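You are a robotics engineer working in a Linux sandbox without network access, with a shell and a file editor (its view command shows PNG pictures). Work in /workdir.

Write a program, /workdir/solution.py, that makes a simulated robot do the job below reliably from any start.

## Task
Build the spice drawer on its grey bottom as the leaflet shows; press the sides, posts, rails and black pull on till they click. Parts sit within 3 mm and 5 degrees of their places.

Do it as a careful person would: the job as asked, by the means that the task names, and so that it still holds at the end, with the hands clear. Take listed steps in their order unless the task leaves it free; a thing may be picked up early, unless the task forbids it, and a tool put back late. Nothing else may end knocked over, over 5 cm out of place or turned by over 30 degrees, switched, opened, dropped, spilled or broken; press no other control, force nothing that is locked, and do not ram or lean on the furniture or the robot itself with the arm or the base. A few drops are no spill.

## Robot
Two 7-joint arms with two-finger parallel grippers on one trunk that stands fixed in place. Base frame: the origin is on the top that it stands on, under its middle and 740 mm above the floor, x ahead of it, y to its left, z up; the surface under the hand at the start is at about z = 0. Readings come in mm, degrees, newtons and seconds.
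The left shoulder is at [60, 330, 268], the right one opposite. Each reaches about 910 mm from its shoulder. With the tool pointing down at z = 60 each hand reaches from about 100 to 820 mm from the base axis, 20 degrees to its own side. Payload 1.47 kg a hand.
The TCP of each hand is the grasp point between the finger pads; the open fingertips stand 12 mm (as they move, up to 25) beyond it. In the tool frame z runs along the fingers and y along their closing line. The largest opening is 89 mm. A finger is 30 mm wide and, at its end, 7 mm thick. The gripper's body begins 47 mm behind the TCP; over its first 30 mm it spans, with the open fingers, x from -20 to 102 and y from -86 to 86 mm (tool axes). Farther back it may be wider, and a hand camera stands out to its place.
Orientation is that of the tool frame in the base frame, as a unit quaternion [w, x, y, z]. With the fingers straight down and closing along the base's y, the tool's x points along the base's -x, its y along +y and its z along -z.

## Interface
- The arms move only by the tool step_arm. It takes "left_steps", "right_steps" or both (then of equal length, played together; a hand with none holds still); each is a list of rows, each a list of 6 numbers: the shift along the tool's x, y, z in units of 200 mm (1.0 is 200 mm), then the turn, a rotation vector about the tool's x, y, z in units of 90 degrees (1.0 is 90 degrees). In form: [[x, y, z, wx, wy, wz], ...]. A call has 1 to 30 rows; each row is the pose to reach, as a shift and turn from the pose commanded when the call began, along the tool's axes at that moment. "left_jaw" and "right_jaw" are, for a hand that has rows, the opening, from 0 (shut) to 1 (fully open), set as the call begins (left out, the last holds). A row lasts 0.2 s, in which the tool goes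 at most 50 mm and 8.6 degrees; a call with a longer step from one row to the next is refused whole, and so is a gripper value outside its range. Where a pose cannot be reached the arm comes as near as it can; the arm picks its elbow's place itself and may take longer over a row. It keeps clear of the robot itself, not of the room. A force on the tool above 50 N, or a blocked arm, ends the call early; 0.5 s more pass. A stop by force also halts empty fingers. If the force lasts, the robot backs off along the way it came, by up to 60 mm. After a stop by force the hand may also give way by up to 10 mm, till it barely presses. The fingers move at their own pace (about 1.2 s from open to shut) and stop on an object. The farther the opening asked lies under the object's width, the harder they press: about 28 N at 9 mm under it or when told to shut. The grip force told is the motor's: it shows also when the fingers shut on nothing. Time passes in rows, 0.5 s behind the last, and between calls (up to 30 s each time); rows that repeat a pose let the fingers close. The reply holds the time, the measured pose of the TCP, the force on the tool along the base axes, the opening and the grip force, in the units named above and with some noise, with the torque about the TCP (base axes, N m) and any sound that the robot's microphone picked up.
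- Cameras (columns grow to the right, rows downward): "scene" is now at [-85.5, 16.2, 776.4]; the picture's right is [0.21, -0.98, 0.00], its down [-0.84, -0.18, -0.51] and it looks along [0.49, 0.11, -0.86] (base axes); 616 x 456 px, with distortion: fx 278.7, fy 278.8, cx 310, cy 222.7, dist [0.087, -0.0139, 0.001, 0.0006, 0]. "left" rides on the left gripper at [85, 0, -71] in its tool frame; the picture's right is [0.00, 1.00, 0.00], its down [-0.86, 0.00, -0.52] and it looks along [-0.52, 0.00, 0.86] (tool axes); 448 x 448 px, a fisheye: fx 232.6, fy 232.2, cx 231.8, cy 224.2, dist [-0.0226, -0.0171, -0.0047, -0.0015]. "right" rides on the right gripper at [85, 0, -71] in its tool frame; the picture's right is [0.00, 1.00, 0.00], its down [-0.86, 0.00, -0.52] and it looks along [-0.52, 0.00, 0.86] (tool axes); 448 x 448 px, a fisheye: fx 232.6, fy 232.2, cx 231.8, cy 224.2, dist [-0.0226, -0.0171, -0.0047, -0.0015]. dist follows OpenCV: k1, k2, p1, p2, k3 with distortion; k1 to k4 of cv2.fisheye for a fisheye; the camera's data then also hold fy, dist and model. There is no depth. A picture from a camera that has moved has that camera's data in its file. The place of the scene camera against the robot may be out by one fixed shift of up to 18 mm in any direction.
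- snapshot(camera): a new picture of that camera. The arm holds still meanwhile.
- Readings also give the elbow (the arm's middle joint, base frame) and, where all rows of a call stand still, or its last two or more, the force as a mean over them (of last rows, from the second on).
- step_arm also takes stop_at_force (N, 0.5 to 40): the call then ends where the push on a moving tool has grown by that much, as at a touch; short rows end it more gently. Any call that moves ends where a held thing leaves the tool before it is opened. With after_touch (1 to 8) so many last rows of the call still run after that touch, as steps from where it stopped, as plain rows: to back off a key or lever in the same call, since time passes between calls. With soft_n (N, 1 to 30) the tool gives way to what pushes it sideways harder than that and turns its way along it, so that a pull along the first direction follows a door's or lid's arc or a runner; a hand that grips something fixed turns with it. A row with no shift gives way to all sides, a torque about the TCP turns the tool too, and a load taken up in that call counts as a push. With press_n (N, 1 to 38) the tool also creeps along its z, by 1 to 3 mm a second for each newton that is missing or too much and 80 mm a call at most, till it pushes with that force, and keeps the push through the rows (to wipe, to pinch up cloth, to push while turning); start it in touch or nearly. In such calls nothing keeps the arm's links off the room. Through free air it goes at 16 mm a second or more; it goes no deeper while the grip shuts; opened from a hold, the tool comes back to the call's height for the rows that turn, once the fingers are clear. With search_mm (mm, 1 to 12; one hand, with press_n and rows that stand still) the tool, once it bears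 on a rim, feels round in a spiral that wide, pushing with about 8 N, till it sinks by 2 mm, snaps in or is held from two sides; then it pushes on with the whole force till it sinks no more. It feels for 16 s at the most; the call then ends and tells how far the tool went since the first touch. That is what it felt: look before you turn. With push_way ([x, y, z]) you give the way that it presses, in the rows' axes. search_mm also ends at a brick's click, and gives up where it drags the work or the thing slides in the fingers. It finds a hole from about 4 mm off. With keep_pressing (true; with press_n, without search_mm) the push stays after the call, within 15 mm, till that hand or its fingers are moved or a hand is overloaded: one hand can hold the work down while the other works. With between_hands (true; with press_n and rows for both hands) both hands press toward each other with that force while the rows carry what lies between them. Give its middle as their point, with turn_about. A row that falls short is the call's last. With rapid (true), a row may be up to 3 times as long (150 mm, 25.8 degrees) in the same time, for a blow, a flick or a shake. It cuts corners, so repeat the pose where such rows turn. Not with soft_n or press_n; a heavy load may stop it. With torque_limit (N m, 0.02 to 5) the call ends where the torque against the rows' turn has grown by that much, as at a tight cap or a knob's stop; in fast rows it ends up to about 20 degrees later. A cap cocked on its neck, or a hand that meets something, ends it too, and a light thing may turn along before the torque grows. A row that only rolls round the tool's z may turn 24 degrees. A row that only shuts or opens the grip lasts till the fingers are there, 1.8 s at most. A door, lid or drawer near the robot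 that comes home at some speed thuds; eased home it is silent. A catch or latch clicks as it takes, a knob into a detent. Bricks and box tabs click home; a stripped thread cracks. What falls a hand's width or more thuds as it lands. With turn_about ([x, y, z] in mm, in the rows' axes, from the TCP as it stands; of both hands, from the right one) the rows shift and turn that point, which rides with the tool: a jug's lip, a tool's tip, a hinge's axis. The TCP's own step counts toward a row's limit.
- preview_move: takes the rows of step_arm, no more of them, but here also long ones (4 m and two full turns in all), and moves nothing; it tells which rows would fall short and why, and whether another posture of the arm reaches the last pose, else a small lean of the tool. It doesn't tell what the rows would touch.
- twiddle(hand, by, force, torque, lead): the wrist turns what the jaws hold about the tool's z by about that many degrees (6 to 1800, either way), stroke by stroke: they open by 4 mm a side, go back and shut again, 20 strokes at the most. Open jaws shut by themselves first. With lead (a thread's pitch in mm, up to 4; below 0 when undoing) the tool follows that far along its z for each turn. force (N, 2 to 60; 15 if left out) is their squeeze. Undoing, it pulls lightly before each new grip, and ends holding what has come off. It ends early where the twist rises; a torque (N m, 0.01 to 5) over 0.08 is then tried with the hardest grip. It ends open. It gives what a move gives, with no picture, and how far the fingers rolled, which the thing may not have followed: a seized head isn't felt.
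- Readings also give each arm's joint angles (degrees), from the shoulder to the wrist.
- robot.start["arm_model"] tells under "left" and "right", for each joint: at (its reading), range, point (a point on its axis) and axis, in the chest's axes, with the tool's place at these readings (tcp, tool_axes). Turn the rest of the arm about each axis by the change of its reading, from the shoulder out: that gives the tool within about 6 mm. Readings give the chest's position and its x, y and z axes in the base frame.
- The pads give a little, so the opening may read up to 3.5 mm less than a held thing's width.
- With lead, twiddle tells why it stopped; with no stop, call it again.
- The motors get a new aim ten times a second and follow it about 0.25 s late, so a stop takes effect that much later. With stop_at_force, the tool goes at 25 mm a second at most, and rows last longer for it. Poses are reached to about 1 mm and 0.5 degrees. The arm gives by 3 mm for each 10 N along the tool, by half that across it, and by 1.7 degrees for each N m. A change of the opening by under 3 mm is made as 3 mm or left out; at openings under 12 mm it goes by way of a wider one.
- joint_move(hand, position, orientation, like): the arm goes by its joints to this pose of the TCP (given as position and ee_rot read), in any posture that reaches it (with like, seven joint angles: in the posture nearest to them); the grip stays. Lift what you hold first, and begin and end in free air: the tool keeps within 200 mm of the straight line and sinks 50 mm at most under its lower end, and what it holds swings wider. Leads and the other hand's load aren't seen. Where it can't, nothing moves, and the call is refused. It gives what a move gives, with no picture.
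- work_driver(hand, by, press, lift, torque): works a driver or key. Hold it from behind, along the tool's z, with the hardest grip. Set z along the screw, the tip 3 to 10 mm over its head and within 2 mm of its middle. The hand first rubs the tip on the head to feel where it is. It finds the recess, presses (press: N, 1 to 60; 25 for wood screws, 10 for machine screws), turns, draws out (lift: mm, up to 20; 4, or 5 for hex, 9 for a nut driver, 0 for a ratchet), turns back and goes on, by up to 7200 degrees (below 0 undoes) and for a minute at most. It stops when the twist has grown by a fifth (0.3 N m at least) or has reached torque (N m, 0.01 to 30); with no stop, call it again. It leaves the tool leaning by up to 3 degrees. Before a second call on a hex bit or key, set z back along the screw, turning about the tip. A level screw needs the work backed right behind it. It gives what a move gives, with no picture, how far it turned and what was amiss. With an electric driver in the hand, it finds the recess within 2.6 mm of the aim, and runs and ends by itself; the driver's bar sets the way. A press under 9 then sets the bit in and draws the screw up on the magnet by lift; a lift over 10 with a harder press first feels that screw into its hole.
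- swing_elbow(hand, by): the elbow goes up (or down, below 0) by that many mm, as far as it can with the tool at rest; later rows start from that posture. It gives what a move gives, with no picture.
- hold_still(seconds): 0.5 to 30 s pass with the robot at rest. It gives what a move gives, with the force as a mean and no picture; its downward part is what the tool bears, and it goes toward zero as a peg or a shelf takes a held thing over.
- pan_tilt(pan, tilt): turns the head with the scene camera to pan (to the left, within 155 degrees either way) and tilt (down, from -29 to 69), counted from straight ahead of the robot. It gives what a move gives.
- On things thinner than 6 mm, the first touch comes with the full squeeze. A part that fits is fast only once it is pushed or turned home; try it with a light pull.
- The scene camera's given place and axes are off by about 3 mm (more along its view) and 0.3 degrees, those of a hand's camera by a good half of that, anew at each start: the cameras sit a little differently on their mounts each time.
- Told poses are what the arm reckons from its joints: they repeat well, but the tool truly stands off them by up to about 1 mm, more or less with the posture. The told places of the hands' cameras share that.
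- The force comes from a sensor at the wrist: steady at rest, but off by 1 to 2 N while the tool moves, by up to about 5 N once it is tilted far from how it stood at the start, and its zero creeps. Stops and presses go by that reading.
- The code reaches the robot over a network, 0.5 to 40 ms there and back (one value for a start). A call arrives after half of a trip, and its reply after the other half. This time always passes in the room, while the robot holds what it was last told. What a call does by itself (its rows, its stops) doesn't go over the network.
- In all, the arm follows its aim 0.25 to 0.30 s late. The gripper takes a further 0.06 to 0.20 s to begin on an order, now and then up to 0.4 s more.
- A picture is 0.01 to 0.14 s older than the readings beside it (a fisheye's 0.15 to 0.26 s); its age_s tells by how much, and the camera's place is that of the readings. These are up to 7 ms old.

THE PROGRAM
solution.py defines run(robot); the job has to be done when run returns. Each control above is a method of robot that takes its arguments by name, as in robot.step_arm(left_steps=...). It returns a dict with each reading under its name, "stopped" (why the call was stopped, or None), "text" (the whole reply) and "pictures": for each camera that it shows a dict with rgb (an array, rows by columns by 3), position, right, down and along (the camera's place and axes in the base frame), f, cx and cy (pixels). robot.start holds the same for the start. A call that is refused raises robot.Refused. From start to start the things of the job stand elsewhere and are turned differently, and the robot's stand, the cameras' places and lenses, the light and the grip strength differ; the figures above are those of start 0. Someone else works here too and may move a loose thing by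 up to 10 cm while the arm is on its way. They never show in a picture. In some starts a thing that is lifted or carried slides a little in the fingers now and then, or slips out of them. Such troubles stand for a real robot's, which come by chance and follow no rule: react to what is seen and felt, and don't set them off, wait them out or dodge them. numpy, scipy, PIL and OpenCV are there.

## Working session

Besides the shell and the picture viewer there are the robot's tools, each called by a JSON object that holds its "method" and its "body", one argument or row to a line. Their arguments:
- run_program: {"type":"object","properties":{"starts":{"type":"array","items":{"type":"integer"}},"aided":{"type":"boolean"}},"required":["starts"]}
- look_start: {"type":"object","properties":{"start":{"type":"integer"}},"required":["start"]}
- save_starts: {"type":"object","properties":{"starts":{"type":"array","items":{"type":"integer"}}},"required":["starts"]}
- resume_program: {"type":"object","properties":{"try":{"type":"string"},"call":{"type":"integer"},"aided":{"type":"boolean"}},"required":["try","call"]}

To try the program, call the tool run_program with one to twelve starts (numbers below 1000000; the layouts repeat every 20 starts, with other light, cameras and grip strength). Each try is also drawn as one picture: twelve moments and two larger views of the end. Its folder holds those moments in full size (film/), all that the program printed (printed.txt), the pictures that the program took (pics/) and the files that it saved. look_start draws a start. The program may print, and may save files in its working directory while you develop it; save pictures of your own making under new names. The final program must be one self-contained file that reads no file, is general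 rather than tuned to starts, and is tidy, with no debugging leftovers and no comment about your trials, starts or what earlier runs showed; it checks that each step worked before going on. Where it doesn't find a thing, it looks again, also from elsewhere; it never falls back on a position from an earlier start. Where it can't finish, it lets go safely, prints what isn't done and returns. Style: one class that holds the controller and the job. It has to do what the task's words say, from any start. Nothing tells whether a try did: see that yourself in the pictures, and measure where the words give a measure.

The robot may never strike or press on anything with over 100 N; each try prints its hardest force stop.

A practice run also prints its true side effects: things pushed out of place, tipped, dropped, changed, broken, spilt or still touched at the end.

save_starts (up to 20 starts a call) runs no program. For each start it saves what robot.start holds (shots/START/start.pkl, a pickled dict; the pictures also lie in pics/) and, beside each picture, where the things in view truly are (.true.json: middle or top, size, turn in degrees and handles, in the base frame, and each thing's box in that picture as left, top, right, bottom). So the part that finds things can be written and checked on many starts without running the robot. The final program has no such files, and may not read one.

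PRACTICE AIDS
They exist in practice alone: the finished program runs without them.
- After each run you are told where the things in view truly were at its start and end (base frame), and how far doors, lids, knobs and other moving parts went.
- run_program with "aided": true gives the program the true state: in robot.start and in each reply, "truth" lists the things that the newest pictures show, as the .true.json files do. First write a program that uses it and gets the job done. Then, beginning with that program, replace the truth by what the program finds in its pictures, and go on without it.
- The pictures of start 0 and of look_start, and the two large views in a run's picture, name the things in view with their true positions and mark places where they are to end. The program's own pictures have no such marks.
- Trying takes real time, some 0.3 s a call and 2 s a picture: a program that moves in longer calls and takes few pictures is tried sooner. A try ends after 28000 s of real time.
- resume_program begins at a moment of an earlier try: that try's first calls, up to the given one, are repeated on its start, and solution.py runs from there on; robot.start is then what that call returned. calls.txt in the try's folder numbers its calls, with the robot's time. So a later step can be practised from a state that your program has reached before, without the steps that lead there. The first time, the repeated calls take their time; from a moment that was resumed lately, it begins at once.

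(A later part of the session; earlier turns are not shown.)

```bash
cd /workdir; ls; ls dev; wc -l dev/sol.py; sed -n 1,330p dev/sol.py
```

```text
data
dev
pics
runs
shots
solution.py
start0
v
aided.py
aided2.py
aided3.py
b1.py
b2.py
ba.py
base.py
bench.py
c1.py
c2.py
cal0.npy
calls.py
cam.py
cases.py
data.py
drops.py
dump.py
e1.py
e2.py
e3.py
e4.py
e5.py
e6.py
ed1.py
ex.sh
found_c.pkl
found_c0.pkl
found_h.pkl
found_h0.pkl
g1.py
h1.py
h2.py
k1.py
kin.py
lg.sh
lint.py
log.sh
mock.py
ov.sh
p1.py
p2.py
pics.py
pr.py
r2.py
r3.py
rec.py
rect.py
replay.py
rl.sh
s1.py
s2.py
s3.py
s4.py
s5.py
s6.py
scene.py
search.py
show.py
sl.py
sol.py
sol_v1.py
sol_v2.py
sol_v3.py
sol_v4.py
sol_v5.py
sol_v6.py
sol_v7.py
sol_v8.py
state.pkl
state.py
sv.py
t1.py
t2.py
t3.py
t4.py
t5.py
t6.py
t7.py
t8.py
views.py
vis.py
x1.py
x2.py
x3.py
x4.py
x5.py
x6.py
x7.py
x8.py
x9.py
1340 dev/sol.py
"""Builds the spice drawer from its kit, in the leaflet's order.

Parts are found by fitting their outlines to the hand cameras' pictures, and go in by feel.
Lengths are in mm, angles in degrees, forces in N. A part's frame sits in the middle of its top
face with x along it; the drawer's frame is that of its bottom, x to the back and y to the left.
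"""
import contextlib
import itertools
import math
import re
from collections import namedtuple
from types import SimpleNamespace as Record

import cv2
import numpy as np
from numpy.linalg import inv, norm
from scipy.optimize import least_squares
from scipy.spatial.transform import Rotation


def pose(x=0.0, y=0.0, z=0.0, roll=0.0, pitch=0.0, yaw=0.0):
    T = np.eye(4)
    T[:3, :3] = Rotation.from_euler('xyz', [roll, pitch, yaw], degrees=True).as_matrix()
    T[:3, 3] = x, y, z
    return T


def figures(T):
    """The six numbers that pose() takes."""
    return np.r_[T[:3, 3], Rotation.from_matrix(T[:3, :3]).as_euler('xyz', degrees=True)]


def poses(shifts, spins):
    """A stack of poses, from rows of x, y, z and of roll, pitch, yaw."""
    T = np.tile(np.eye(4), (len(spins), 1, 1))
    T[:, :3, :3], T[:, :3, 3] = Rotation.from_euler('xyz', spins, degrees=True).as_matrix(), shifts
    return T


def moved(T, points):
    return points @ np.swapaxes(T[..., :3, :3], -1, -2) + (T[:, None, :3, 3] if T.ndim == 3 else T[:3, 3])


def raised(T, by):
    return pose(z=by) @ T


def at_height(T, z):
    return raised(T, z - T[2, 3])


def turned(T, yaw):
    """T turned about the vertical through its own origin."""
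    return pose(*T[:3, 3], yaw=yaw) @ pose(*-T[:3, 3]) @ T


def levelled(T):
    return pose(*figures(T) * [1, 1, 1, 0, 0, 1])


def line(A, B, step=49.0):
    """Poses from A to B, at most a step apart and turning no faster than a row may."""
    length, spin = norm(B[:3, 3] - A[:3, 3]), Rotation.from_matrix(A[:3, :3].T @ B[:3, :3]).as_rotvec()
    turn = 23 if length + norm(spin[:2]) < 1e-4 else 8.5
    count = max(1, math.ceil(max(length / step, np.degrees(norm(spin)) / turn)))
    path = []
    for share in np.arange(1, count + 1) / count:
        T = A + (B - A) * share
        T[:3, :3] = A[:3, :3] @ Rotation.from_rotvec(spin * share).as_matrix()
        path.append(T)
    return path


def stroke(a, b):
    """An edge, cut into short strokes of seven points each."""
    a, b = np.array(a, float), np.array(b, float)
    length = norm(b - a)
    trim = (b - a) * min(1 / length, 0.25)
    return np.linspace(a + trim, b - trim, 7 * math.ceil(length / 10)).reshape(-1, 7, 3)


def uprights(spans, ys, z0, z1):
    return [stroke((x, y, z0), (x, y, z1)) for span in spans for x in span for y in ys]


def board(x0, x1, y0, y1, z=0.0, grooves=(), depth=0.0):
    """The edges of a board's top face, with grooves (from, to) in its y0 face."""
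    cuts = [c for a, b in grooves for c in ((a, y0, z), (a, y0 + depth, z), (b, y0 + depth, z), (b, y0, z))]
    corners = [(x0, y0, z)] + cuts + [(x1, y0, z), (x1, y1, z), (x0, y1, z)]
    return [stroke(a, b) for a, b in zip(corners, corners[1:] + corners[:1])]


def block(x0, x1, y0, y1, z0, z1):
    return board(x0, x1, y0, y1, z0) + board(x0, x1, y0, y1, z1) + uprights([(x0, x1)], (y0, y1), z0, z1)


def ring(x, y, z, radius):
    angle = np.linspace(0, 2 * np.pi, 56, endpoint=False).reshape(8, 7)
    return [np.stack([x + radius * np.cos(angle), y + radius * np.sin(angle), z + 0 * angle], -1)]


def shape(top, *boxes, marks=(), rods=(), bulk=None, mirror=1, grey=True):
    """What a part looks like. Its boxes (x0, x1, y0, y1, z0, z1) hide what lies behind them.

    Upright, it is found by the edges of its top. Lying anyhow, it is found by the edges of its bulk, by the marks
    that tell its faces apart and by the flanks of its rods (x, z0, z1, radius, weight). Lines of negative weight
    must not show: they run on beyond its ends. Its core is the middle of its bulk, with x along it.
    """
    flip = np.array([1, mirror, 1])
    bulk = np.reshape(bulk or boxes[0], (3, 2))
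    slim = np.ptp(bulk, axis=1).argmax() == 2
    lines = [(edge, 0, 2) for edge in marks]
    if not slim:
        lines += [(edge, 0, 1) for edge in block(*bulk.ravel())]
        lines += [(stroke((x * 1.04, y, z), (x + np.sign(x) * 22, y, z)), 0, -2) for x, y, z in itertools.product(*bulk)]
    lines += [(stroke((x, 0, z0), (x, 0, z1)), side * radius, weight) for x, z0, z1, radius, weight in rods for side in (1, -1)]
    strokes, radii, weights = map(np.array, zip(*[(one * flip, radius, weight) for edge, radius, weight in lines for one in edge]))
    ways, core = strokes[:, -1] - strokes[:, 0], pose(*bulk.mean(1), pitch=90 * slim)
    half = np.abs(np.ptp(bulk, axis=1) / 2 @ core[:3, :3])
    hull = list(itertools.product(np.linspace(-1, 1, 1 + int(half[0] / 6) * 2), (-0.8, 0.8), (-0.9, 0.9)))
    return Record(strokes=np.concatenate(top) * flip, boxes=np.sort(np.reshape(boxes, (-1, 3, 2)) * flip[:, None]),
                  points=strokes[:, 3], ways=ways / norm(ways, axis=1, keepdims=True), radii=radii, weights=weights,
                  core=core, half=half, hull=moved(core, hull * half), grey=grey)


SLOTS = [(x - 3.3, x + 3.3) for x in (-58.5, 0, 58.5)]
NOTCHES = [(x - 3.4, x + 3.4) for x in (-56, 0, 56)]
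GROOVES = [(-121.2, -112.8), (111.7, 124.3)]
POST_HOLES = ring(-85, 0, 0, 2.6) + ring(85, 0, 0, 2.6)
INNER_BOARD = (-120.5, 120.5, -26.7, -19.1, -95, -39)

BOTTOM = shape(board(-130, 130, -131, 131) + [r for x in (-90, 60) for y in (-124, 124) for r in ring(x, y, 0, 3.2)],
               (-130, 130, -131, 131, -16, 0))
LEFT_SIDE, RIGHT_SIDE = (
    shape(board(-130, 130, -7, 7, 0, GROOVES, 4) + POST_HOLES, (-130, 130, -7, 7, -56, 0), mirror=mirror,
          marks=POST_HOLES + uprights(GROOVES, [-7], -56, 0), rods=[(x, -57, -65, 2.7, 4) for x in (-90, 60)])
    for mirror in (1, -1))
BACK = shape(board(-120.5, 120.5, -6, 6, 0, SLOTS, 3) + uprights(SLOTS, [-6], 0, -40), (-120.5, 120.5, -6, 6, -56, 0),
             marks=uprights(SLOTS, [-6], -56, 0))
FRONT = shape(board(-145, -60.5, -9, 9) + board(60.5, 145, -9, 9) + [stroke((-60, y, -2.5), (60, y, -2.5)) for y in (-9, 9)]
              + board(*INNER_BOARD[:4], -39, SLOTS, 3) + uprights(SLOTS, [-26.7], -39, -79),
              (-145, 145, -9, 9, -103, -2.5), (-145, -60.5, -9, 9, -3, 0), (60.5, 145, -9, 9, -3, 0), INNER_BOARD,
              marks=block(*INNER_BOARD) + uprights(SLOTS, [-26.7], -95, -39), bulk=(-145, 145, -9, 9, -103, 0), grey=False)
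OAK = shape([edge for a, b in np.reshape([-115, *np.ravel(NOTCHES), 115], (4, 2)) for edge in board(a, b, -3, 3)],
            (-115, 115, -3, 3, -45, 0), marks=uprights(NOTCHES, (-3, 3), -22.5, 0), grey=False)
WALNUT = shape(board(-116.5, 116.5, -3, 3), (-116.5, 116.5, -3, 3, -45, 0), marks=uprights(SLOTS, (-3, 3), -45, -22.5), grey=False)
POST = shape(ring(0, 0, 0, 2.25) + ring(0, 0, -7, 5) + uprights([[0]], (-5, 5), -8, -32), (-3.5, 3.5, -3.5, 3.5, -32, -7),
             rods=[(0, z, z - 6, 4.4, 1 if -40 < z < 0 else -2) for z in (14, 8, -8, -14, -20, -26, -42, -48)]
             + [(0, z, z - 7, 2.2, 1) for z in (0, -33)], bulk=(-5, 5, -5, 5, -40, 0))
RAIL = shape(board(-105, 105, -6, 6), (-105, 105, -6, 6, -13, 0), marks=ring(-85, 0, -13, 2.6) + ring(85, 0, -13, 2.6))
PULL = shape(board(-60, 60, -19, 19), (-60, 60, -19, 19, -14.5, 0),
             marks=[stroke((-60, y, -14.5), (60, y, -14.5)) for y in (-4.7, -2.2)])

# The table and the kit's board with its racks, the leaflet's stand, and spare places for parts, in the drawer's frame.
KIT = np.reshape([(-999, 999, -999, 999, -99, -31), (-183, 147, -479, 479, -31, -16), (-130, 130, -131, 131, -16, 0)]
                 + [(x - 19, x + 19, y - 19, y + 19, -16, -10) for x in (-122, 122) for y in (-122, 122)]
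                 + [(-131, 96, y - 10, y + 10, -16, -4) for y in (-190, 190)] + [(-141, -38, -405, -388, -16, -4)]
                 + [(x - 8, x + 8, y0, y1, -16, -4) for x in (-112, 76) for y0, y1 in ((213, 327), (-372, -213), (404, 457))]
                 + [(x - 8.5, x + 8.5, y - 8.5, y + 8.5, -16, -4) for x, y in ((32, -405), (87, -405), (72, 365), (117, 365))]
                 + [(x - 9, x + 9, y - 6, y + 6, -16, -4) for x in (-153, 17) for y in (363, -452)], (-1, 3, 2))
LEAFLET = np.array([[(157, 450), (-320, 320), (-31, 10)]])
SPARE_HOLE = pose(42, -190, 28)
RAIL_REST = {'left': pose(-18, 252, 9), 'right': pose(-18, -252, 9)}

# The feet of the arms and of the head, in the base frame.
TRUNK = np.array([[(-20, 130), (y - 70, y + 70), (0, 200)] for y in (-330, 0, 330)])

# Points on the outside of a finger, from the middle of its pad's end, and of the gripper's body and camera.
FINGER = np.array([(x, y, z) for x in range(-15, 16, 5)
                   for y, z in [(0, 0), (3.5, 0), (7, 0), (10, -6), (12.5, -12)] + list(np.linspace((12.5, -42), (48, -62), 8))])
BODY = np.array([(x, y, -47) for x in range(-24, 103, 6) for y in (-42, -21, 0, 21, 42)])

BOTTOM_TOP = 31.0
DOWN = pose(roll=180)
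SIGN = {'left': 1, 'right': -1}
OTHER = {'left': 'right', 'right': 'left'}
SHOULDER = {hand: np.array([60, 330 * sign]) for hand, sign in SIGN.items()}
FULL_OPENING = 89.0
FINGERTIPS = 24.5
PAD_MIDDLE = 12.0
WRIST = 247.0
TRAVEL_HEIGHT = 185.0
STATION_POSTURE = [17, -10, 0, 149, 103, 79, 40]
USUAL_MISS = np.array([0.6, 0.6, 0.6, 0.3, 0.3, 0.3])
ENDS = np.array([-1, 1])
ZIGZAG = [(0, y) for y in (0.8, 1.6, 0.4, -0.6, -1.4, -2.2, -1, 0, 1, 2, 2.8, 1.6, 0.4, -0.8, -2, -3, -1.5, 0, 1.5)]
LENGTHWISE = [(x, 0) for x in (0.6, -0.6, 1.2, -1.2, 0.3, -0.3, 1.8, -1.8, 0.9, -0.9, 2.4, -2.4)]
RINGS = [(0, 0)] + [(r * math.cos(a), r * math.sin(a)) for r, n in ((1.4, 6), (2.7, 10)) for a in np.arange(n) * 2 * np.pi / n]

INSIDE = np.c_[np.linspace(-0.7, 0.7, 9), np.resize([0.4, 0, -0.4], 9), np.repeat([0.4, -0.4, 0], 3)]
CHANCE = 0.3
RANDOM = np.random.default_rng(0)
SLANTS = np.array([(0, 0), (-0.2, 0), (0.2, 0), (-0.1, -0.08), (0.1, 0.08)])

Gate = namedtuple('Gate', 'height edge half rubs short', defaults=[0, 0, RINGS, 0])


def leaflet():
    """The parts in the order in which they go in.

    rack and seat are a part's places in the kit and in the drawer, both in the drawer's frame; grasp is
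    the TCP's x and z on it; guides are the parts that it goes into; clicks are the x at which it is pressed on.
    At a gate it has to find its way into something: it is then height over its seat, and its leading edge,
    at z = edge, reaches half to either side. rubs are the offsets at which the way in is felt for, and short
    is how far one end can keep off its wall.
    """
    parts = []

    def add(name, form, hand, rack, seat, width, grasp, gates, guides, clicks=()):
        parts.append(Record(name=name, shape=form, hand=hand, rack=pose(*rack), seat=seat, width=width, grasp=grasp,
                            gates=gates, guides=guides, clicks=clicks, home=None, place=None, done=False))

    add('left side', LEFT_SIDE, 'left', (-18, 190, 52), pose(0, 124, 56), 14, (0, 0), [Gate(9.5)], ('bottom',), [0, 130, -45, 45])
    add('right side', RIGHT_SIDE, 'right', (-18, -190, 52), pose(0, -124, 56), 14, (0, 0), [Gate(9.5)], ('bottom',), [0, 130, -45, 45])
    add('back', BACK, 'right', (-18, -352, 40), pose(118, 0, 56, yaw=-90), 12, (0, -10), [Gate(56, -56, 120, ZIGZAG, 1.1)], ('side',))
    add('front', FRONT, 'left', (-18, 438, 91), pose(-139.9, 0, 95, yaw=90), 18, (0, -10), [Gate(56, -95, 120, ZIGZAG, 1.1)], ('side',))
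    for n in range(3):
        add(f'oak divider {n + 1}', OAK, 'left', (-18, 232 + 40 * n, 29), pose(-0.4, 58.5 * (n - 1), 45),
            6, (0, -8), [Gate(56, -45, 114, ZIGZAG, 0.9)], ('back', 'front'))
    for n in range(3):
        add(f'walnut divider {n + 1}', WALNUT, 'right', (-18, -232 - 40 * n, 29), pose(55.6 - 56 * n, 0, 45, yaw=-90),
            6, (29, -8), [Gate(56, -45, 116, [(0, 0)] * 16, 3), Gate(45, -45, 58.5, LENGTHWISE), Gate(22.5, -22.5, 58.5, ZIGZAG)], ('oak', 'side'))
    for n, (hand, x, y) in enumerate((('right', 32, -405), ('right', 87, -405), ('left', 72, 365), ('left', 117, 365))):
        add(f'post {n + 1}', POST, hand, (x, y, 28), pose(170 * (n % 2) - 85, 124 * SIGN[hand], 88),
            10, (0, 0), [Gate(8)], (f'{hand} side',), [0])
    for hand, y in (('left', 363), ('right', -452)):
        add(f'{hand} rail', RAIL, hand, (-68, y, 9), pose(0, 124 * SIGN[hand], 94),
            12, (0, 4), [Gate(7)], (f'{hand} side',), [0])
    add('pull', PULL, 'right', (-88, -403, 8.3), pose(-146.9, 0, 95, yaw=-90), 38, (10, 4),
        [Gate(14.5, rubs=RINGS[:1] + LENGTHWISE[:4] + RINGS[1:])], ('front',), [0])
    return parts


def project(view, points, eye=None):
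    eye = view.eye if eye is None else eye
    q = (points - eye[:3, 3]) @ eye[:3, :3]
    radius = np.hypot(q[..., 0], q[..., 1]) + 1e-9
    angle = np.arctan2(radius, q[..., 2])
    bent = angle * np.polyval(view.lens, np.minimum(angle, 1.2) ** 2)
    return q[..., :2] * (bent / radius)[..., None] * view.focal + view.centre


def cast(starts, ways, solids, margin=0.0):
    """How far along its way each ray first meets one of the solids (pose, boxes), these shrunk by the margin."""
    reach = np.inf
    for T, boxes in solids:
        start, way = (np.moveaxis(np.float32(v), -1, 0).copy() for v in (moved(inv(T), starts), ways @ T[:3, :3] + 1e-9))
        for box in np.float32(boxes + (margin, -margin)):
            a, b = (np.array([(box[k, end] - start[k]) / way[k] for k in range(3)]) for end in (0, 1))
            enter, leave = np.minimum(a, b).max(0), np.maximum(a, b).min(0)
            reach = np.where((enter < leave) & (leave > 0), np.minimum(reach, enter), reach)
    return reach


def in_sight(view, points, solids):
    """Which points lie in the picture with neither the gripper nor one of the solids before them."""
    uv = project(view, points)
    size = view.image.shape[0]
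    free = (norm(uv - view.centre, axis=-1) < 0.482 * size) & (uv[..., 1] < 0.78 * size) & (uv[..., 0] < size - 5)
    return free & (cast(points, view.eye[:3, 3] - points, solids + [view.fingers], 0.9) >= 1)


def colours(view, uv):
    flat = uv.reshape(-1, uv.shape[-2], 2).astype(np.float32)
    return cv2.remap(view.image, flat, None, cv2.INTER_CUBIC).reshape(*uv.shape[:-1], 3)


def sureness(slope, colour):
    """How surely a change of colour per pixel is an edge, from 0 to 1."""
    return slope ** 2 / (slope ** 2 + (2.5 + 0.025 * colour.mean(-1)) ** 2)


def edges_near(view, strokes, reach):
    """For each stroke: its pixel and normal, and the offsets and weights of the edges along that normal."""
    uv = project(view, strokes)
    along = np.gradient(uv, axis=1)
    normal = along[..., ::-1] * [1, -1] / (norm(along, axis=-1, keepdims=True) + 1e-9)
    steps = np.arange(-2 * reach - 2, 2 * reach + 3) / 2
    profile = colours(view, uv[:, :, None] + normal[:, :, None] * steps[:, None]).mean(1)
    slope = norm(profile[:, 2:] - profile[:, :-2], axis=-1)
    a, b, c = slope[:, :-2], slope[:, 1:-1], slope[:, 2:]
    peak = (b > a) & (b >= c)
    offset = steps[2:-2] + np.where(peak, (c - a) / (4 * (2 * b - a - c) + 1e-9), 0)
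    return uv[:, 3], normal[:, 3], offset, peak * sureness(b, profile[:, 2:-2])


def fit(view, strokes, T, span, slack, solids):
    """The pose near T that lays the strokes on the picture's edges, and the share of them that are there.

    For each of the six figures of a pose, span is how far to search and slack how far it is apt to be off.
    """
    slack = np.array(slack) + 1e-9
    strokes = strokes[in_sight(view, moved(T, strokes[:, ::3]), solids).all(1)]
    if len(strokes) < 5:
        return Record(pose=T, score=0.0)

    def rates(q, normal):
        uv = [project(view, moved(T @ pose(*q + d), strokes[:, 3])) for d in np.eye(7, 6) / 10]
        return 10 * ((uv[:6] - uv[6]) * normal).sum(-1).T

    q = np.zeros(6)
    if any(span):
        J = rates(q, edges_near(view, moved(T, strokes), 1)[1])
        reach = int(min(45, np.abs(J * span).sum(1).max() + 3))
        offset, weight = edges_near(view, moved(T, strokes), reach)[2:]
        bins = np.arange(-2 * reach, 2 * reach + 1) / 2
        counts = np.minimum(np.ceil(np.percentile(np.abs(J), 97, axis=0) * span), 18).astype(int)
        grid = np.array(list(itertools.product(*[np.linspace(-s, s, 2 * n + 1) if n else [0] for s, n in zip(span, counts)])))
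        total = -0.5 * ((grid / slack) ** 2).sum(1)
        for j, o, w in zip(J, offset, weight):
            total += np.interp(grid @ j, bins, (w * np.exp(-(bins[:, None] - o) ** 2 / 1.6)).max(1), 0, 0)
        q = grid[total.argmax()]
    for width in (1.2, 0.8, 0.6, 0.5):
        uv, normal, offset, weight = edges_near(view, moved(T @ pose(*q), strokes), 3)
        best = np.arange(len(uv)), (weight * np.exp(-offset ** 2 / 3)).argmax(1)
        offset, weight = offset[best], weight[best]
        J, step = rates(q, normal) * slack, np.zeros(6)
        for _ in range(4):
            trust = weight / (1 + ((offset - J @ step) / width) ** 2) ** 2 / 0.5 ** 2
            step = np.linalg.solve((J.T * trust) @ J + np.eye(6), (J.T * trust) @ offset - q / slack)
        q = q + step * slack
    hits = weight * np.exp(-(offset - J @ step) ** 2 / 1.5)
    return Record(pose=T @ pose(*q), score=hits.mean(), hits=hits, strokes=strokes, trust=trust, normal=normal,
                  seen=uv + normal * offset[:, None])


def sweep(view, form, T, reach, yaws, cell):
    """Level poses within reach of T at which the picture shows something like the form's top, best first."""
    strokes = form.strokes[np.abs(form.strokes[..., 2]).max(1) < 3]
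    inner = int(reach / cell)
```

```bash
cd /workdir; sed -n 330,700p dev/sol.py
```

```text
    inner = int(reach / cell)
    outer = inner + int(norm(strokes, axis=-1).max() / cell) + 2
    x, y = np.mgrid[-outer:outer + 1, -outer:outer + 1] * cell
    plane = np.stack([x, y, 0 * x], -1) + T[:3, 3]
    flat = cv2.GaussianBlur(colours(view, project(view, plane)), (0, 0), 0.8)
    free = in_sight(view, plane, [])
    dx, dy = np.gradient(flat, axis=(0, 1))
    maps = [free * sureness(0.6 * norm(dx * math.sin(a) - dy * math.cos(a), axis=-1), flat) for a in np.arange(12) * np.pi / 12]
    found = []
    for yaw in yaws:
        turn = turned(T, yaw)[:3, :3]
        total = 0
        for points in strokes @ turn.T:
            way = points[-1] - points[0]
            i, j = np.rint(points[3, :2] / cell).astype(int) + outer - inner
            total = total + maps[round(math.atan2(way[1], way[0]) * 12 / np.pi) % 12][i:i + 2 * inner + 1, j:j + 2 * inner + 1]
        for i, j in np.argwhere((total == cv2.dilate(total, np.ones((5, 5)))) & (total > 0.8 * total.max())):
            found.append((total[i, j], pose((i - inner) * cell, (j - inner) * cell) @ turned(T, yaw)))
    return [T for _, T in sorted(found, key=lambda item: -item[0])[:8]]


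def clutter(view, T):
    """How much of the bottom's face shows edges, if it lies at T."""
    x, y = np.mgrid[-114:115:3, -114:115:3]
    flat = colours(view, project(view, moved(T, np.stack([x, y, 0 * x], -1).reshape(-1, 3)).reshape(*x.shape, 3)))
    return sureness(np.hypot(*norm(np.gradient(flat, axis=(0, 1)), axis=-1)), flat).mean()


def survey(solids, drawer):
    """The relief: the heights of the known things on the table, in cells of 2 mm, with these grown sideways by so much."""
    x, y = np.mgrid[0:700:2, -700:900:2]
    heights = np.float32(200 - cast(np.stack([x, y, 0 * x + 200], -1), np.array([0, 0, -1]), solids))
    maps = {grown: (cv2.dilate if grown > 0 else cv2.erode)(heights, np.ones((abs(grown) + 1,) * 2)) for grown in (-2, 0, 2, 4, 40)}
    return Record(maps=maps, middle=drawer[1, 3])


def clearance(relief, points, grown):
    """How high the lowest of the points is over the relief."""
    i, j = np.rint(points[..., 0] / 2).astype(int), np.rint(points[..., 1] / 2 + 350).astype(int)
    return (points[..., 2] - relief.maps[grown][i.clip(0, 349), j.clip(0, 799)]).min(-1)


def mark_edges(view, solids, blind=()):
    """Gives the view the depth of the known solids, the edges that they do not explain, by direction, and where it is not grey."""
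    eye, size = view.eye[:3, 3], len(view.image)
    flat = (np.mgrid[:size, :size].T - view.centre) / view.focal
    bent, angles = norm(flat, axis=-1) + 1e-9, np.linspace(0, 1.3, 99)
    angle = np.interp(bent, angles * np.polyval(view.lens, angles ** 2), angles)
    rays = np.dstack([flat * (np.sin(angle) / bent)[..., None], np.cos(angle)]) @ view.eye[:3, :3].T
    depth = np.float32(np.minimum(cast(eye, rays, solids), 999))
    free = in_sight(view, eye + 200 * rays, []) & (cast(eye, rays, blind) > depth)
    view.known = cv2.dilate(np.float32(np.abs(cv2.Laplacian(depth, -1)) > 0.002 * depth), np.ones((2, 2)))
    dx, dy = (cv2.Sobel(view.image, -1, a, 1 - a) for a in (1, 0))
    thin = (cv2.Canny(np.int16(dx), np.int16(dy), 14, 14, L2gradient=True) > 0) & free & (view.known == 0)
    weight = thin * sureness(np.hypot(norm(dx, axis=-1), norm(dy, axis=-1)) / 8, view.image)
    turn = np.arctan2(2 * (dx * dy).sum(-1), (dx * dx - dy * dy).sum(-1))
    view.edges = [np.float16(weight * np.exp(-5 * (1 + np.cos(turn - k * np.pi / 6)))) for k in range(12)]
    view.depth = depth * free
    view.tinted = np.clip(5 * np.log((view.image[..., :2].max(-1) + 12) / (view.image[..., 2] + 12)) - 0.5, 0, 1)


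def pixels(view, points):
    """The rows and columns at which the points appear in a marked view, and which of them nothing known hides."""
    u, v = np.moveaxis(np.rint(project(view, points)).astype(int).clip(0, len(view.depth) - 1), -1, 0)
    return v, u, norm(points - view.eye[:3, 3], axis=-1) < view.depth[v, u] + 4


def lookalikes(form, T):
    """The poses in which the part's bulk fills the same room as at T."""
    flips = [pose(roll=roll, yaw=yaw) for roll in range(0, 360, 90 if form is RAIL else 180) for yaw in (0, 180)]
    return np.array([T @ form.core @ flip @ inv(form.core) for flip in flips])


def blur_edges(view, width):
    """Gives a marked view the worth of an edge at each place and direction, which is nil where one shows by chance."""
    def soft(image):
        return cv2.GaussianBlur(np.float32(image), (0, 0), width)

    view.worth = np.float16(np.minimum([2.5 * width * soft(edges) for edges in view.edges], 1) - CHANCE * (1 - soft(view.known)))


def evidence(form, views, T, every=1):
    """For each pose: how many more of the part's edge points show than would by chance, and how many are in sight."""
    points, ways, radii, weights = (a[::every] for a in (form.points, form.ways, form.radii, form.weights))
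    axis, way = moved(T, points), ways @ np.swapaxes(T[:, :3, :3], 1, 2)
    total = count = 0
    for view in views:
        eye = view.eye[:3, 3]
        aside = np.cross(way, axis - eye)
        P = axis + aside * (radii / norm(aside, axis=-1))[..., None]
        along = project(view, P + way) - project(view, P)
        v, u, seen = pixels(view, P)
        hits = view.worth[np.rint(np.arctan2(along[..., 1], along[..., 0]) * 12 / np.pi).astype(int) % 12, v, u]
        if form is not POST:
            seen &= cast(points, (eye - axis) @ T[:, :3, :3], [(np.eye(4), form.boxes)], 0.5) > 1
        score = (seen * np.where(weights > 0, hits, np.maximum(hits, 0))) @ weights
        count = count + seen @ np.maximum(weights, 0)
        if form.grey:
            v, u, seen = pixels(view, moved(T @ form.core, INSIDE * form.half))
            score -= 0.8 * np.abs(score) * (seen * view.tinted[v, u]).sum(1) / (seen.sum(1) + 1)
        total = total + score
    return total * every, count * every


def merit(form, views, relief, T, width):
    """The evidence, less for poses that float over the relief or sink into it."""
    every = min(int(width * 1.4), len(form.points) // 24) | 1
    score = np.concatenate([evidence(form, views, some, every)[0] for some in np.array_split(T, 1 + len(T) // 2000)])
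    if relief:
        hull = moved(T, form.hull)
        off = np.maximum(-clearance(relief, hull, -2), clearance(relief, hull, 4))
        score -= 0.1 * np.abs(score) * np.clip(off - 2 - width, 0, 9)
    return score


def shake(form, views, relief, T, stages):
    """Improves the poses by random steps, in stages of (blur, poses kept, rounds); returns them best first, with their merits."""
    scale = np.r_[2.5, 1, 1, 57 / form.half[1:].max(), 57 / form.half[0], 57 / form.half[0]]
    for width, keep, rounds in stages:
        for view in views:
            blur_edges(view, width)
        score = merit(form, views, relief, T, width)
        best = np.argsort(-score)[:keep]
        T, score = T[best], score[best]
        for _ in range(rounds):
            tries = np.tile(T, (1 + 1500 // len(T), 1, 1))
            steps = RANDOM.normal(size=(len(tries), 6)) * scale * width * RANDOM.uniform(0, 1.6, (len(tries), 1))
            steps *= RANDOM.random(steps.shape) < 0.6
            tries = tries @ form.core @ poses(steps[:, :3], steps[:, 3:]) @ inv(form.core)
            tries, scores = np.r_[T, tries], np.r_[score, merit(form, views, relief, tries, width)]
            best = scores.reshape(-1, len(T)).argmax(0) * len(T) + np.arange(len(T))
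            T, score = tries[best], scores[best]
    return T[np.argsort(-score)], np.sort(score)[::-1]


def search_near(form, views, relief, guesses, heading, blurs=(1.5, 1)):
    """The best pose near the guesses or their lookalikes, and the share of the part's edges that show.

    Where the pictures cannot tell, the part is taken to point along the heading.
    """
    T = np.concatenate([lookalikes(form, guess) for guess in guesses])
    T, score = shake(form, views, relief, T, [(width, len(T), 10) for width in blurs])
    best = T[(score + 0.02 * np.abs(score) * (T[:, :3, 0] @ heading)).argmax()]
    total, count = evidence(form, views, best[None])
    return Record(pose=best, share=total[0] / (count[0] + 10) + CHANCE)


def search_about(form, views, relief, spots):
    """The likeliest poses of a part that rests on the relief somewhere about the spots."""
    count = 40000
    anyhow = RANDOM.uniform(-1, 1, (count, 3)) * (180, min(85, 2700 / form.half[0]), 180)
    square = RANDOM.integers(0, 4, (count, 3)) * (90, 0, 90) + RANDOM.normal(size=(count, 3)) * (0, 0, 15)
    T = poses(RANDOM.choice(spots, count) + RANDOM.normal(size=(count, 3)) * (60, 70, 0),
              np.where(RANDOM.random((count, 3)) < (0.4, 0.3, 0.4), anyhow, square)) @ inv(form.core)
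    T[:, 2, 3] -= np.concatenate([clearance(relief, moved(some, form.hull), -2) for some in np.array_split(T, 20)])
    return list(shake(form, views, relief, T, ((6, 2000, 6), (4, 700, 6), (2.5, 150, 8), (1.5, 30, 8)))[0][:4])


def fingertips(opening):
    """How far the fingertips stand beyond the TCP."""
    return FINGERTIPS - 12.5 * (opening / FULL_OPENING) ** 2


def cramp(hand, T):
    """By how much tool poses fold the arm too tightly or come too near the other arm."""
    def distance(shoulder, behind):
        return norm((T[..., :3, 3] - behind * T[..., :3, 2])[..., :2] - SHOULDER[shoulder], axis=-1)

    return np.maximum(0, np.maximum(228 - distance(hand, WRIST), 198 - distance(OTHER[hand], 100)))


def awkwardness(hand, T, openings, relief):
    """The cost of tool poses at these openings: for running into things, leaning, cramping the arm and reaching out beyond the kit."""
    points = [moved(T, BODY)]
    for opening, side in itertools.product(openings, (1, -1)):
        points.append(moved(T, (FINGER + np.c_[0 * opening, opening / 2, fingertips(opening)][:, None]) * (1, side, 1)))
    points = np.concatenate(points, 1)
    cost = sum(weight * np.clip(-clearance(relief, points, grown), 0, most) for grown, weight, most in ((0, 3, 30), (2, 1, 4), (4, 0.5, 4)))
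    cost += np.degrees(np.arccos(-T[:, 2, 2].clip(-1, 1))) ** 2 / 250 + 2 * cramp(hand, T)
    cost += np.maximum(0, np.abs(T[:, 1, 3] - WRIST * T[:, 1, 2] - relief.middle) - 550)
    return cost + 999 * ((openings[0] > FULL_OPENING) | (T[:, 2, 2] > -0.5) | (T[:, 0, 0] < -0.5))


def plan_grasp(part, place, relief, missed=()):
    """The best of many random grasps across a part that lies at that place.

    A good one keeps clear of other things, goes deep, is square to the part, near its middle and upright,
    and is not one that has missed before. A post is taken by one end, to leave the other free.
    """
    form, count = part.shape, 6000
    core, half, rod = form.core, form.half, form is POST
    if form is FRONT and place[2, 1] < -0.6:
        core, half = pose(0, -18, -67), np.array([120, 9, 28])

    def evenly(low, high):
        return RANDOM.uniform(low, high, count)

    def sometimes(limit):
        return evenly(-limit, limit) * (evenly(0, 1) < 0.6)

    face, flip, lean = RANDOM.integers(0, 4, count), RANDOM.integers(0, 2, count), np.abs(sometimes(22))
    skew, offset = (evenly(-45, 45), evenly(13, 17)) if rod else (sometimes(35), sometimes(0.4 * half[0]))
    slant = np.radians(np.abs(skew)) * (not rod)
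    across, along = half[1 + face % 2], half[2 - face % 2]
    near = np.minimum(along, 8)
    width, spare, depth = 2 * (across * np.cos(slant) + near * np.sin(slant)), evenly(4, 22), evenly(3, 22)
    beyond = depth + across * np.sin(slant) - near * np.cos(slant) - fingertips(2 * across)
    X, Y, Z = np.eye(3)[:, None]
    pivot = core @ poses(0, 90 * face[:, None] * X) @ poses((near - along)[:, None] * Z, 180 * flip[:, None] * Z)
    square = poses(offset[:, None] * X, -lean[:, None] * Y) @ poses(beyond[:, None] * Z, np.zeros((count, 3)))
    T = place @ pivot @ poses(0, skew[:, None] * X) @ square
    cost = awkwardness(part.hand, T, (width + spare, 2 * across + 2), relief)
    cost += 16 * np.exp((5 * rod - depth) / 5) + 12 * np.exp(-spare / 6) + 10 * slant + lean / 8 + flip
    cost += np.abs(offset) * (0.05 + form.half.prod() / 4e5)
    cost += sum(8 * np.exp(-norm(T[:, :3, 3] - M[:3, 3], axis=1) / 15 - norm(T[:, :3, :3] - M[:3, :3], axis=(1, 2))) for M in missed)
    best = cost.argmin()
    return Record(pose=T[best], opening=(width + spare)[best], width=2 * across[best], depth=depth[best], lean=lean[best],
                  slant=slant[best], grip=pivot[best] @ square[best], cost=cost[best])


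def plan_drag(part, place, relief):
    """The best shift by which to drag a part to where it can be gripped, and the tool's pose with its tips on the part."""
    hull, over = moved(place, part.shape.hull), (place @ part.shape.core)[:3, 3] + (0, 0, 99)
    shifts = [shift for shift in RANDOM.uniform(-1, 1, (24, 3)) * (20, 40, 0)
              if clearance(relief, hull + np.linspace(0, shift, 9)[:, None], -2).min() > clearance(relief, hull, -2) - 3] or [np.zeros(3)]
    costs = [plan_grasp(part, pose(*shift) @ place, relief).cost + norm(shift) / 10 for shift in shifts]
    shift = shifts[np.argmin(costs)]
    top = over - (0, 0, cast(over[None], np.array([[0, 0, -1]]), [(place, part.shape.boxes)])[0])
    spins, aside = RANDOM.uniform(-1, 1, (4000, 3)) * (40, 20, 115), RANDOM.uniform(-12, 12, (4000, 1))
    T = poses(top, spins) @ DOWN @ poses(aside * (1, 0, 0) - (0, 0, FINGERTIPS), 0 * spins)
    cost = sum(awkwardness(part.hand, pose(*share * shift[:2], 3) @ T, [np.zeros(1)], relief) for share in (0, 1)) + np.abs(aside[:, 0]) / 4
    return Record(pose=T[cost.argmin()], shift=shift, cost=min(costs) + cost.min() / 4)


class DrawerBuilder:
    """Drives the two arms and builds the drawer. A step that cannot be done raises RuntimeError."""

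    def __init__(self, robot):
        self.robot = robot
        self.reply = robot.start
        self.aim = {}
        self.mount = {hand: np.eye(4) for hand in SIGN}
        self.sightings = {hand: [] for hand in SIGN}
        self.parts = leaflet()
        self.drawer = {}
        self.held = None
        self.rest = dict.fromkeys(SIGN, 0)
        self.heard = []

    # Moving

    def tool(self, hand):
        T = pose(*self.reply[f'{hand}_position'])
        T[:3, :3] = Rotation.from_quat(np.roll(self.reply[f'{hand}_ee_rot'], -1)).as_matrix()
        return T

    def settle(self, hand):
        """With the tool at rest in free air: takes its aim to be where it is, but for half of a small miss."""
        miss = figures(inv(self.aim[hand]) @ self.tool(hand))
        self.aim[hand] = self.aim[hand] @ pose(*miss - miss.clip(-USUAL_MISS, USUAL_MISS) / 2)

    def load(self, hand):
        """Force and torque on the tool, less what they were at rest."""
        force = self.reply.get(f'{hand}_mean force', self.reply[f'{hand}_force'])
        return np.r_[force, self.reply[f'{hand}_torque']] - self.rest[hand]

    def tare(self, hand):
        self.rest[hand] = self.rest[hand] + self.load(hand)

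    def take(self, reply):
        self.reply = reply
        self.heard += re.findall('snap|pop', str(reply.get('heard', '')))

    def joints(self):
        """How many joints are closed: they snap as they close and pop as they spring open."""
        return self.heard.count('snap') - self.heard.count('pop')

    def play(self, paths, jaws=None, **options):
        """Takes each hand along its poses; tells whether the way was gone to its end."""
        length = max(map(len, paths.values()))
        for start in range(0, length, 30):
            call = {f'{hand}_jaw': min(1.0, opening / FULL_OPENING) for hand, opening in (jaws or {}).items()}
            for hand, path in paths.items():
                rows = (path + path[-1:] * length)[start:min(start + 30, length)]
                steps = [inv(self.aim[hand]) @ T for T in rows]
                call[f'{hand}_steps'] = [np.r_[T[:3, 3] / 200, Rotation.from_matrix(T[:3, :3]).as_rotvec(degrees=True) / 90].tolist()
                                         for T in steps]
                self.aim[hand] = rows[-1]
            self.take(self.robot.step_arm(**call, **options))
            if self.reply['stopped'] or 'out of reach' in self.reply['text']:
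                self.aim.update({hand: self.tool(hand) for hand in paths})
                return False
        return True

    def route(self, hand, *goals, step=49.0, hold=0):
        ends = (self.aim[hand],) + goals
        return [T for A, B in zip(ends, goals) for T in line(A, B, step)] + [ends[-1]] * hold

    def go(self, hand, *goals, step=49.0, hold=0, **options):
        return self.play({hand: self.route(hand, *goals, step=step, hold=hold)}, **options)

    def set_jaw(self, hand, opening):
        self.go(hand, hold=1, jaws={hand: opening})

    def unwind(self, hand, T):
        """Brings the arm to T in its plain posture, elbow up."""
        way = T[:2, 3] - SHOULDER[hand]
        azimuth = math.degrees(math.atan2(-SIGN[hand] * way[1], way[0]))
        roll = azimuth + SIGN[hand] * math.degrees(math.atan2(T[1, 0], T[0, 0]))
        self.swing(hand, T, [azimuth, -25, 0, 140, 0, 65, math.remainder(roll, 360)])

    def swing(self, hand, T, posture):
        self.take(self.robot.joint_move(hand=hand, position=T[:3, 3].tolist(), like=posture,
                                        orientation=np.roll(Rotation.from_matrix(T[:3, :3]).as_quat(), 1).tolist()))
        self.aim[hand] = self.tool(hand) if self.reply['stopped'] else T

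    def parking(self, hand):
        middle = self.drawer[hand][1, 3] if self.drawer else 0
        return pose(340, SIGN[hand] * max(420, SIGN[hand] * middle + 380), 280) @ DOWN

    def rise(self, hand, height):
        self.go(hand, at_height(self.aim[hand], max(height, self.aim[hand][2, 3])))

    def way_home(self, hand):
        return self.route(hand, at_height(self.aim[hand], max(TRAVEL_HEIGHT, self.aim[hand][2, 3])), self.parking(hand))

    def straighten(self, hand):
        """Undoes the twist that the upper arm gathers as it works."""
        if abs(self.reply[f'{hand}_joint angles'][2]) > 45:
            self.play({hand: self.way_home(hand)})
            self.unwind(hand, self.parking(hand))

    def travel(self, hand, T, opening=None, height=TRAVEL_HEIGHT):
        """Goes up to height, over and down to T, while the other hand gets out of the way."""
        other = OTHER[hand]
        if abs(self.aim[other][1, 3] - T[1, 3]) < 250 or self.aim[other][2, 3] < 100:
            self.play({other: self.way_home(other)})
        over = at_height(T, max(height, T[2, 3]))
        paths = {hand: self.route(hand, at_height(self.aim[hand], max(height, self.aim[hand][2, 3])), over, T, hold=2)}
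        if norm(self.aim[other][:3, 3] - self.parking(other)[:3, 3]) > 30:
            paths[other] = self.way_home(other)
        if not self.play(paths, None if opening is None else {hand: opening}):
            if self.held and not self.holding(self.held):
                return
            self.unwind(hand, raised(over, 50))
            if not self.go(hand, T, hold=2):
                raise RuntimeError(f'the {hand} hand cannot get to its place')
        self.settle(hand)

    # Seeing

    def look(self, hand):
        picture = self.robot.snapshot(camera=hand)['pictures'][hand]
        eye = pose(*picture['position'])
        eye[:3, :3] = Rotation.from_matrix(np.transpose([picture[k] for k in ('right', 'down', 'along')])).as_matrix()
        return Record(hand=hand, image=cv2.GaussianBlur(np.float32(picture['rgb']), (0, 0), 0.6), told=eye, eye=eye @ self.mount[hand],
                      focal=np.array([picture['f'], picture['fy']]), centre=np.array([picture['cx'], picture['cy']]),
                      lens=np.r_[picture['dist'][::-1], 1], tool=self.tool(hand), fingers=self.fingers(hand))

    def fingers(self, hand):
        """The hand's fingers, as a solid."""
        pad = self.reply[f'{hand}_width'] / 2
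        boxes = [(-x, x, side * (pad + 0.3), side * y, z0, z1) for side in (1, -1)
                 for x, y, z0, z1 in ((17, pad + 10, -40, 26), (19, pad + 19, -47, 8), (21, 86, -60, -22))]
        return self.tool(hand), np.sort(np.reshape(boxes, (-1, 3, 2)))

    def solids(self, hand, but=None):
        """Where the parts are, as far as they can hide something."""
        def place(part):
            if part is self.held:
                return self.tool(hand) @ inv(part.grip)
```

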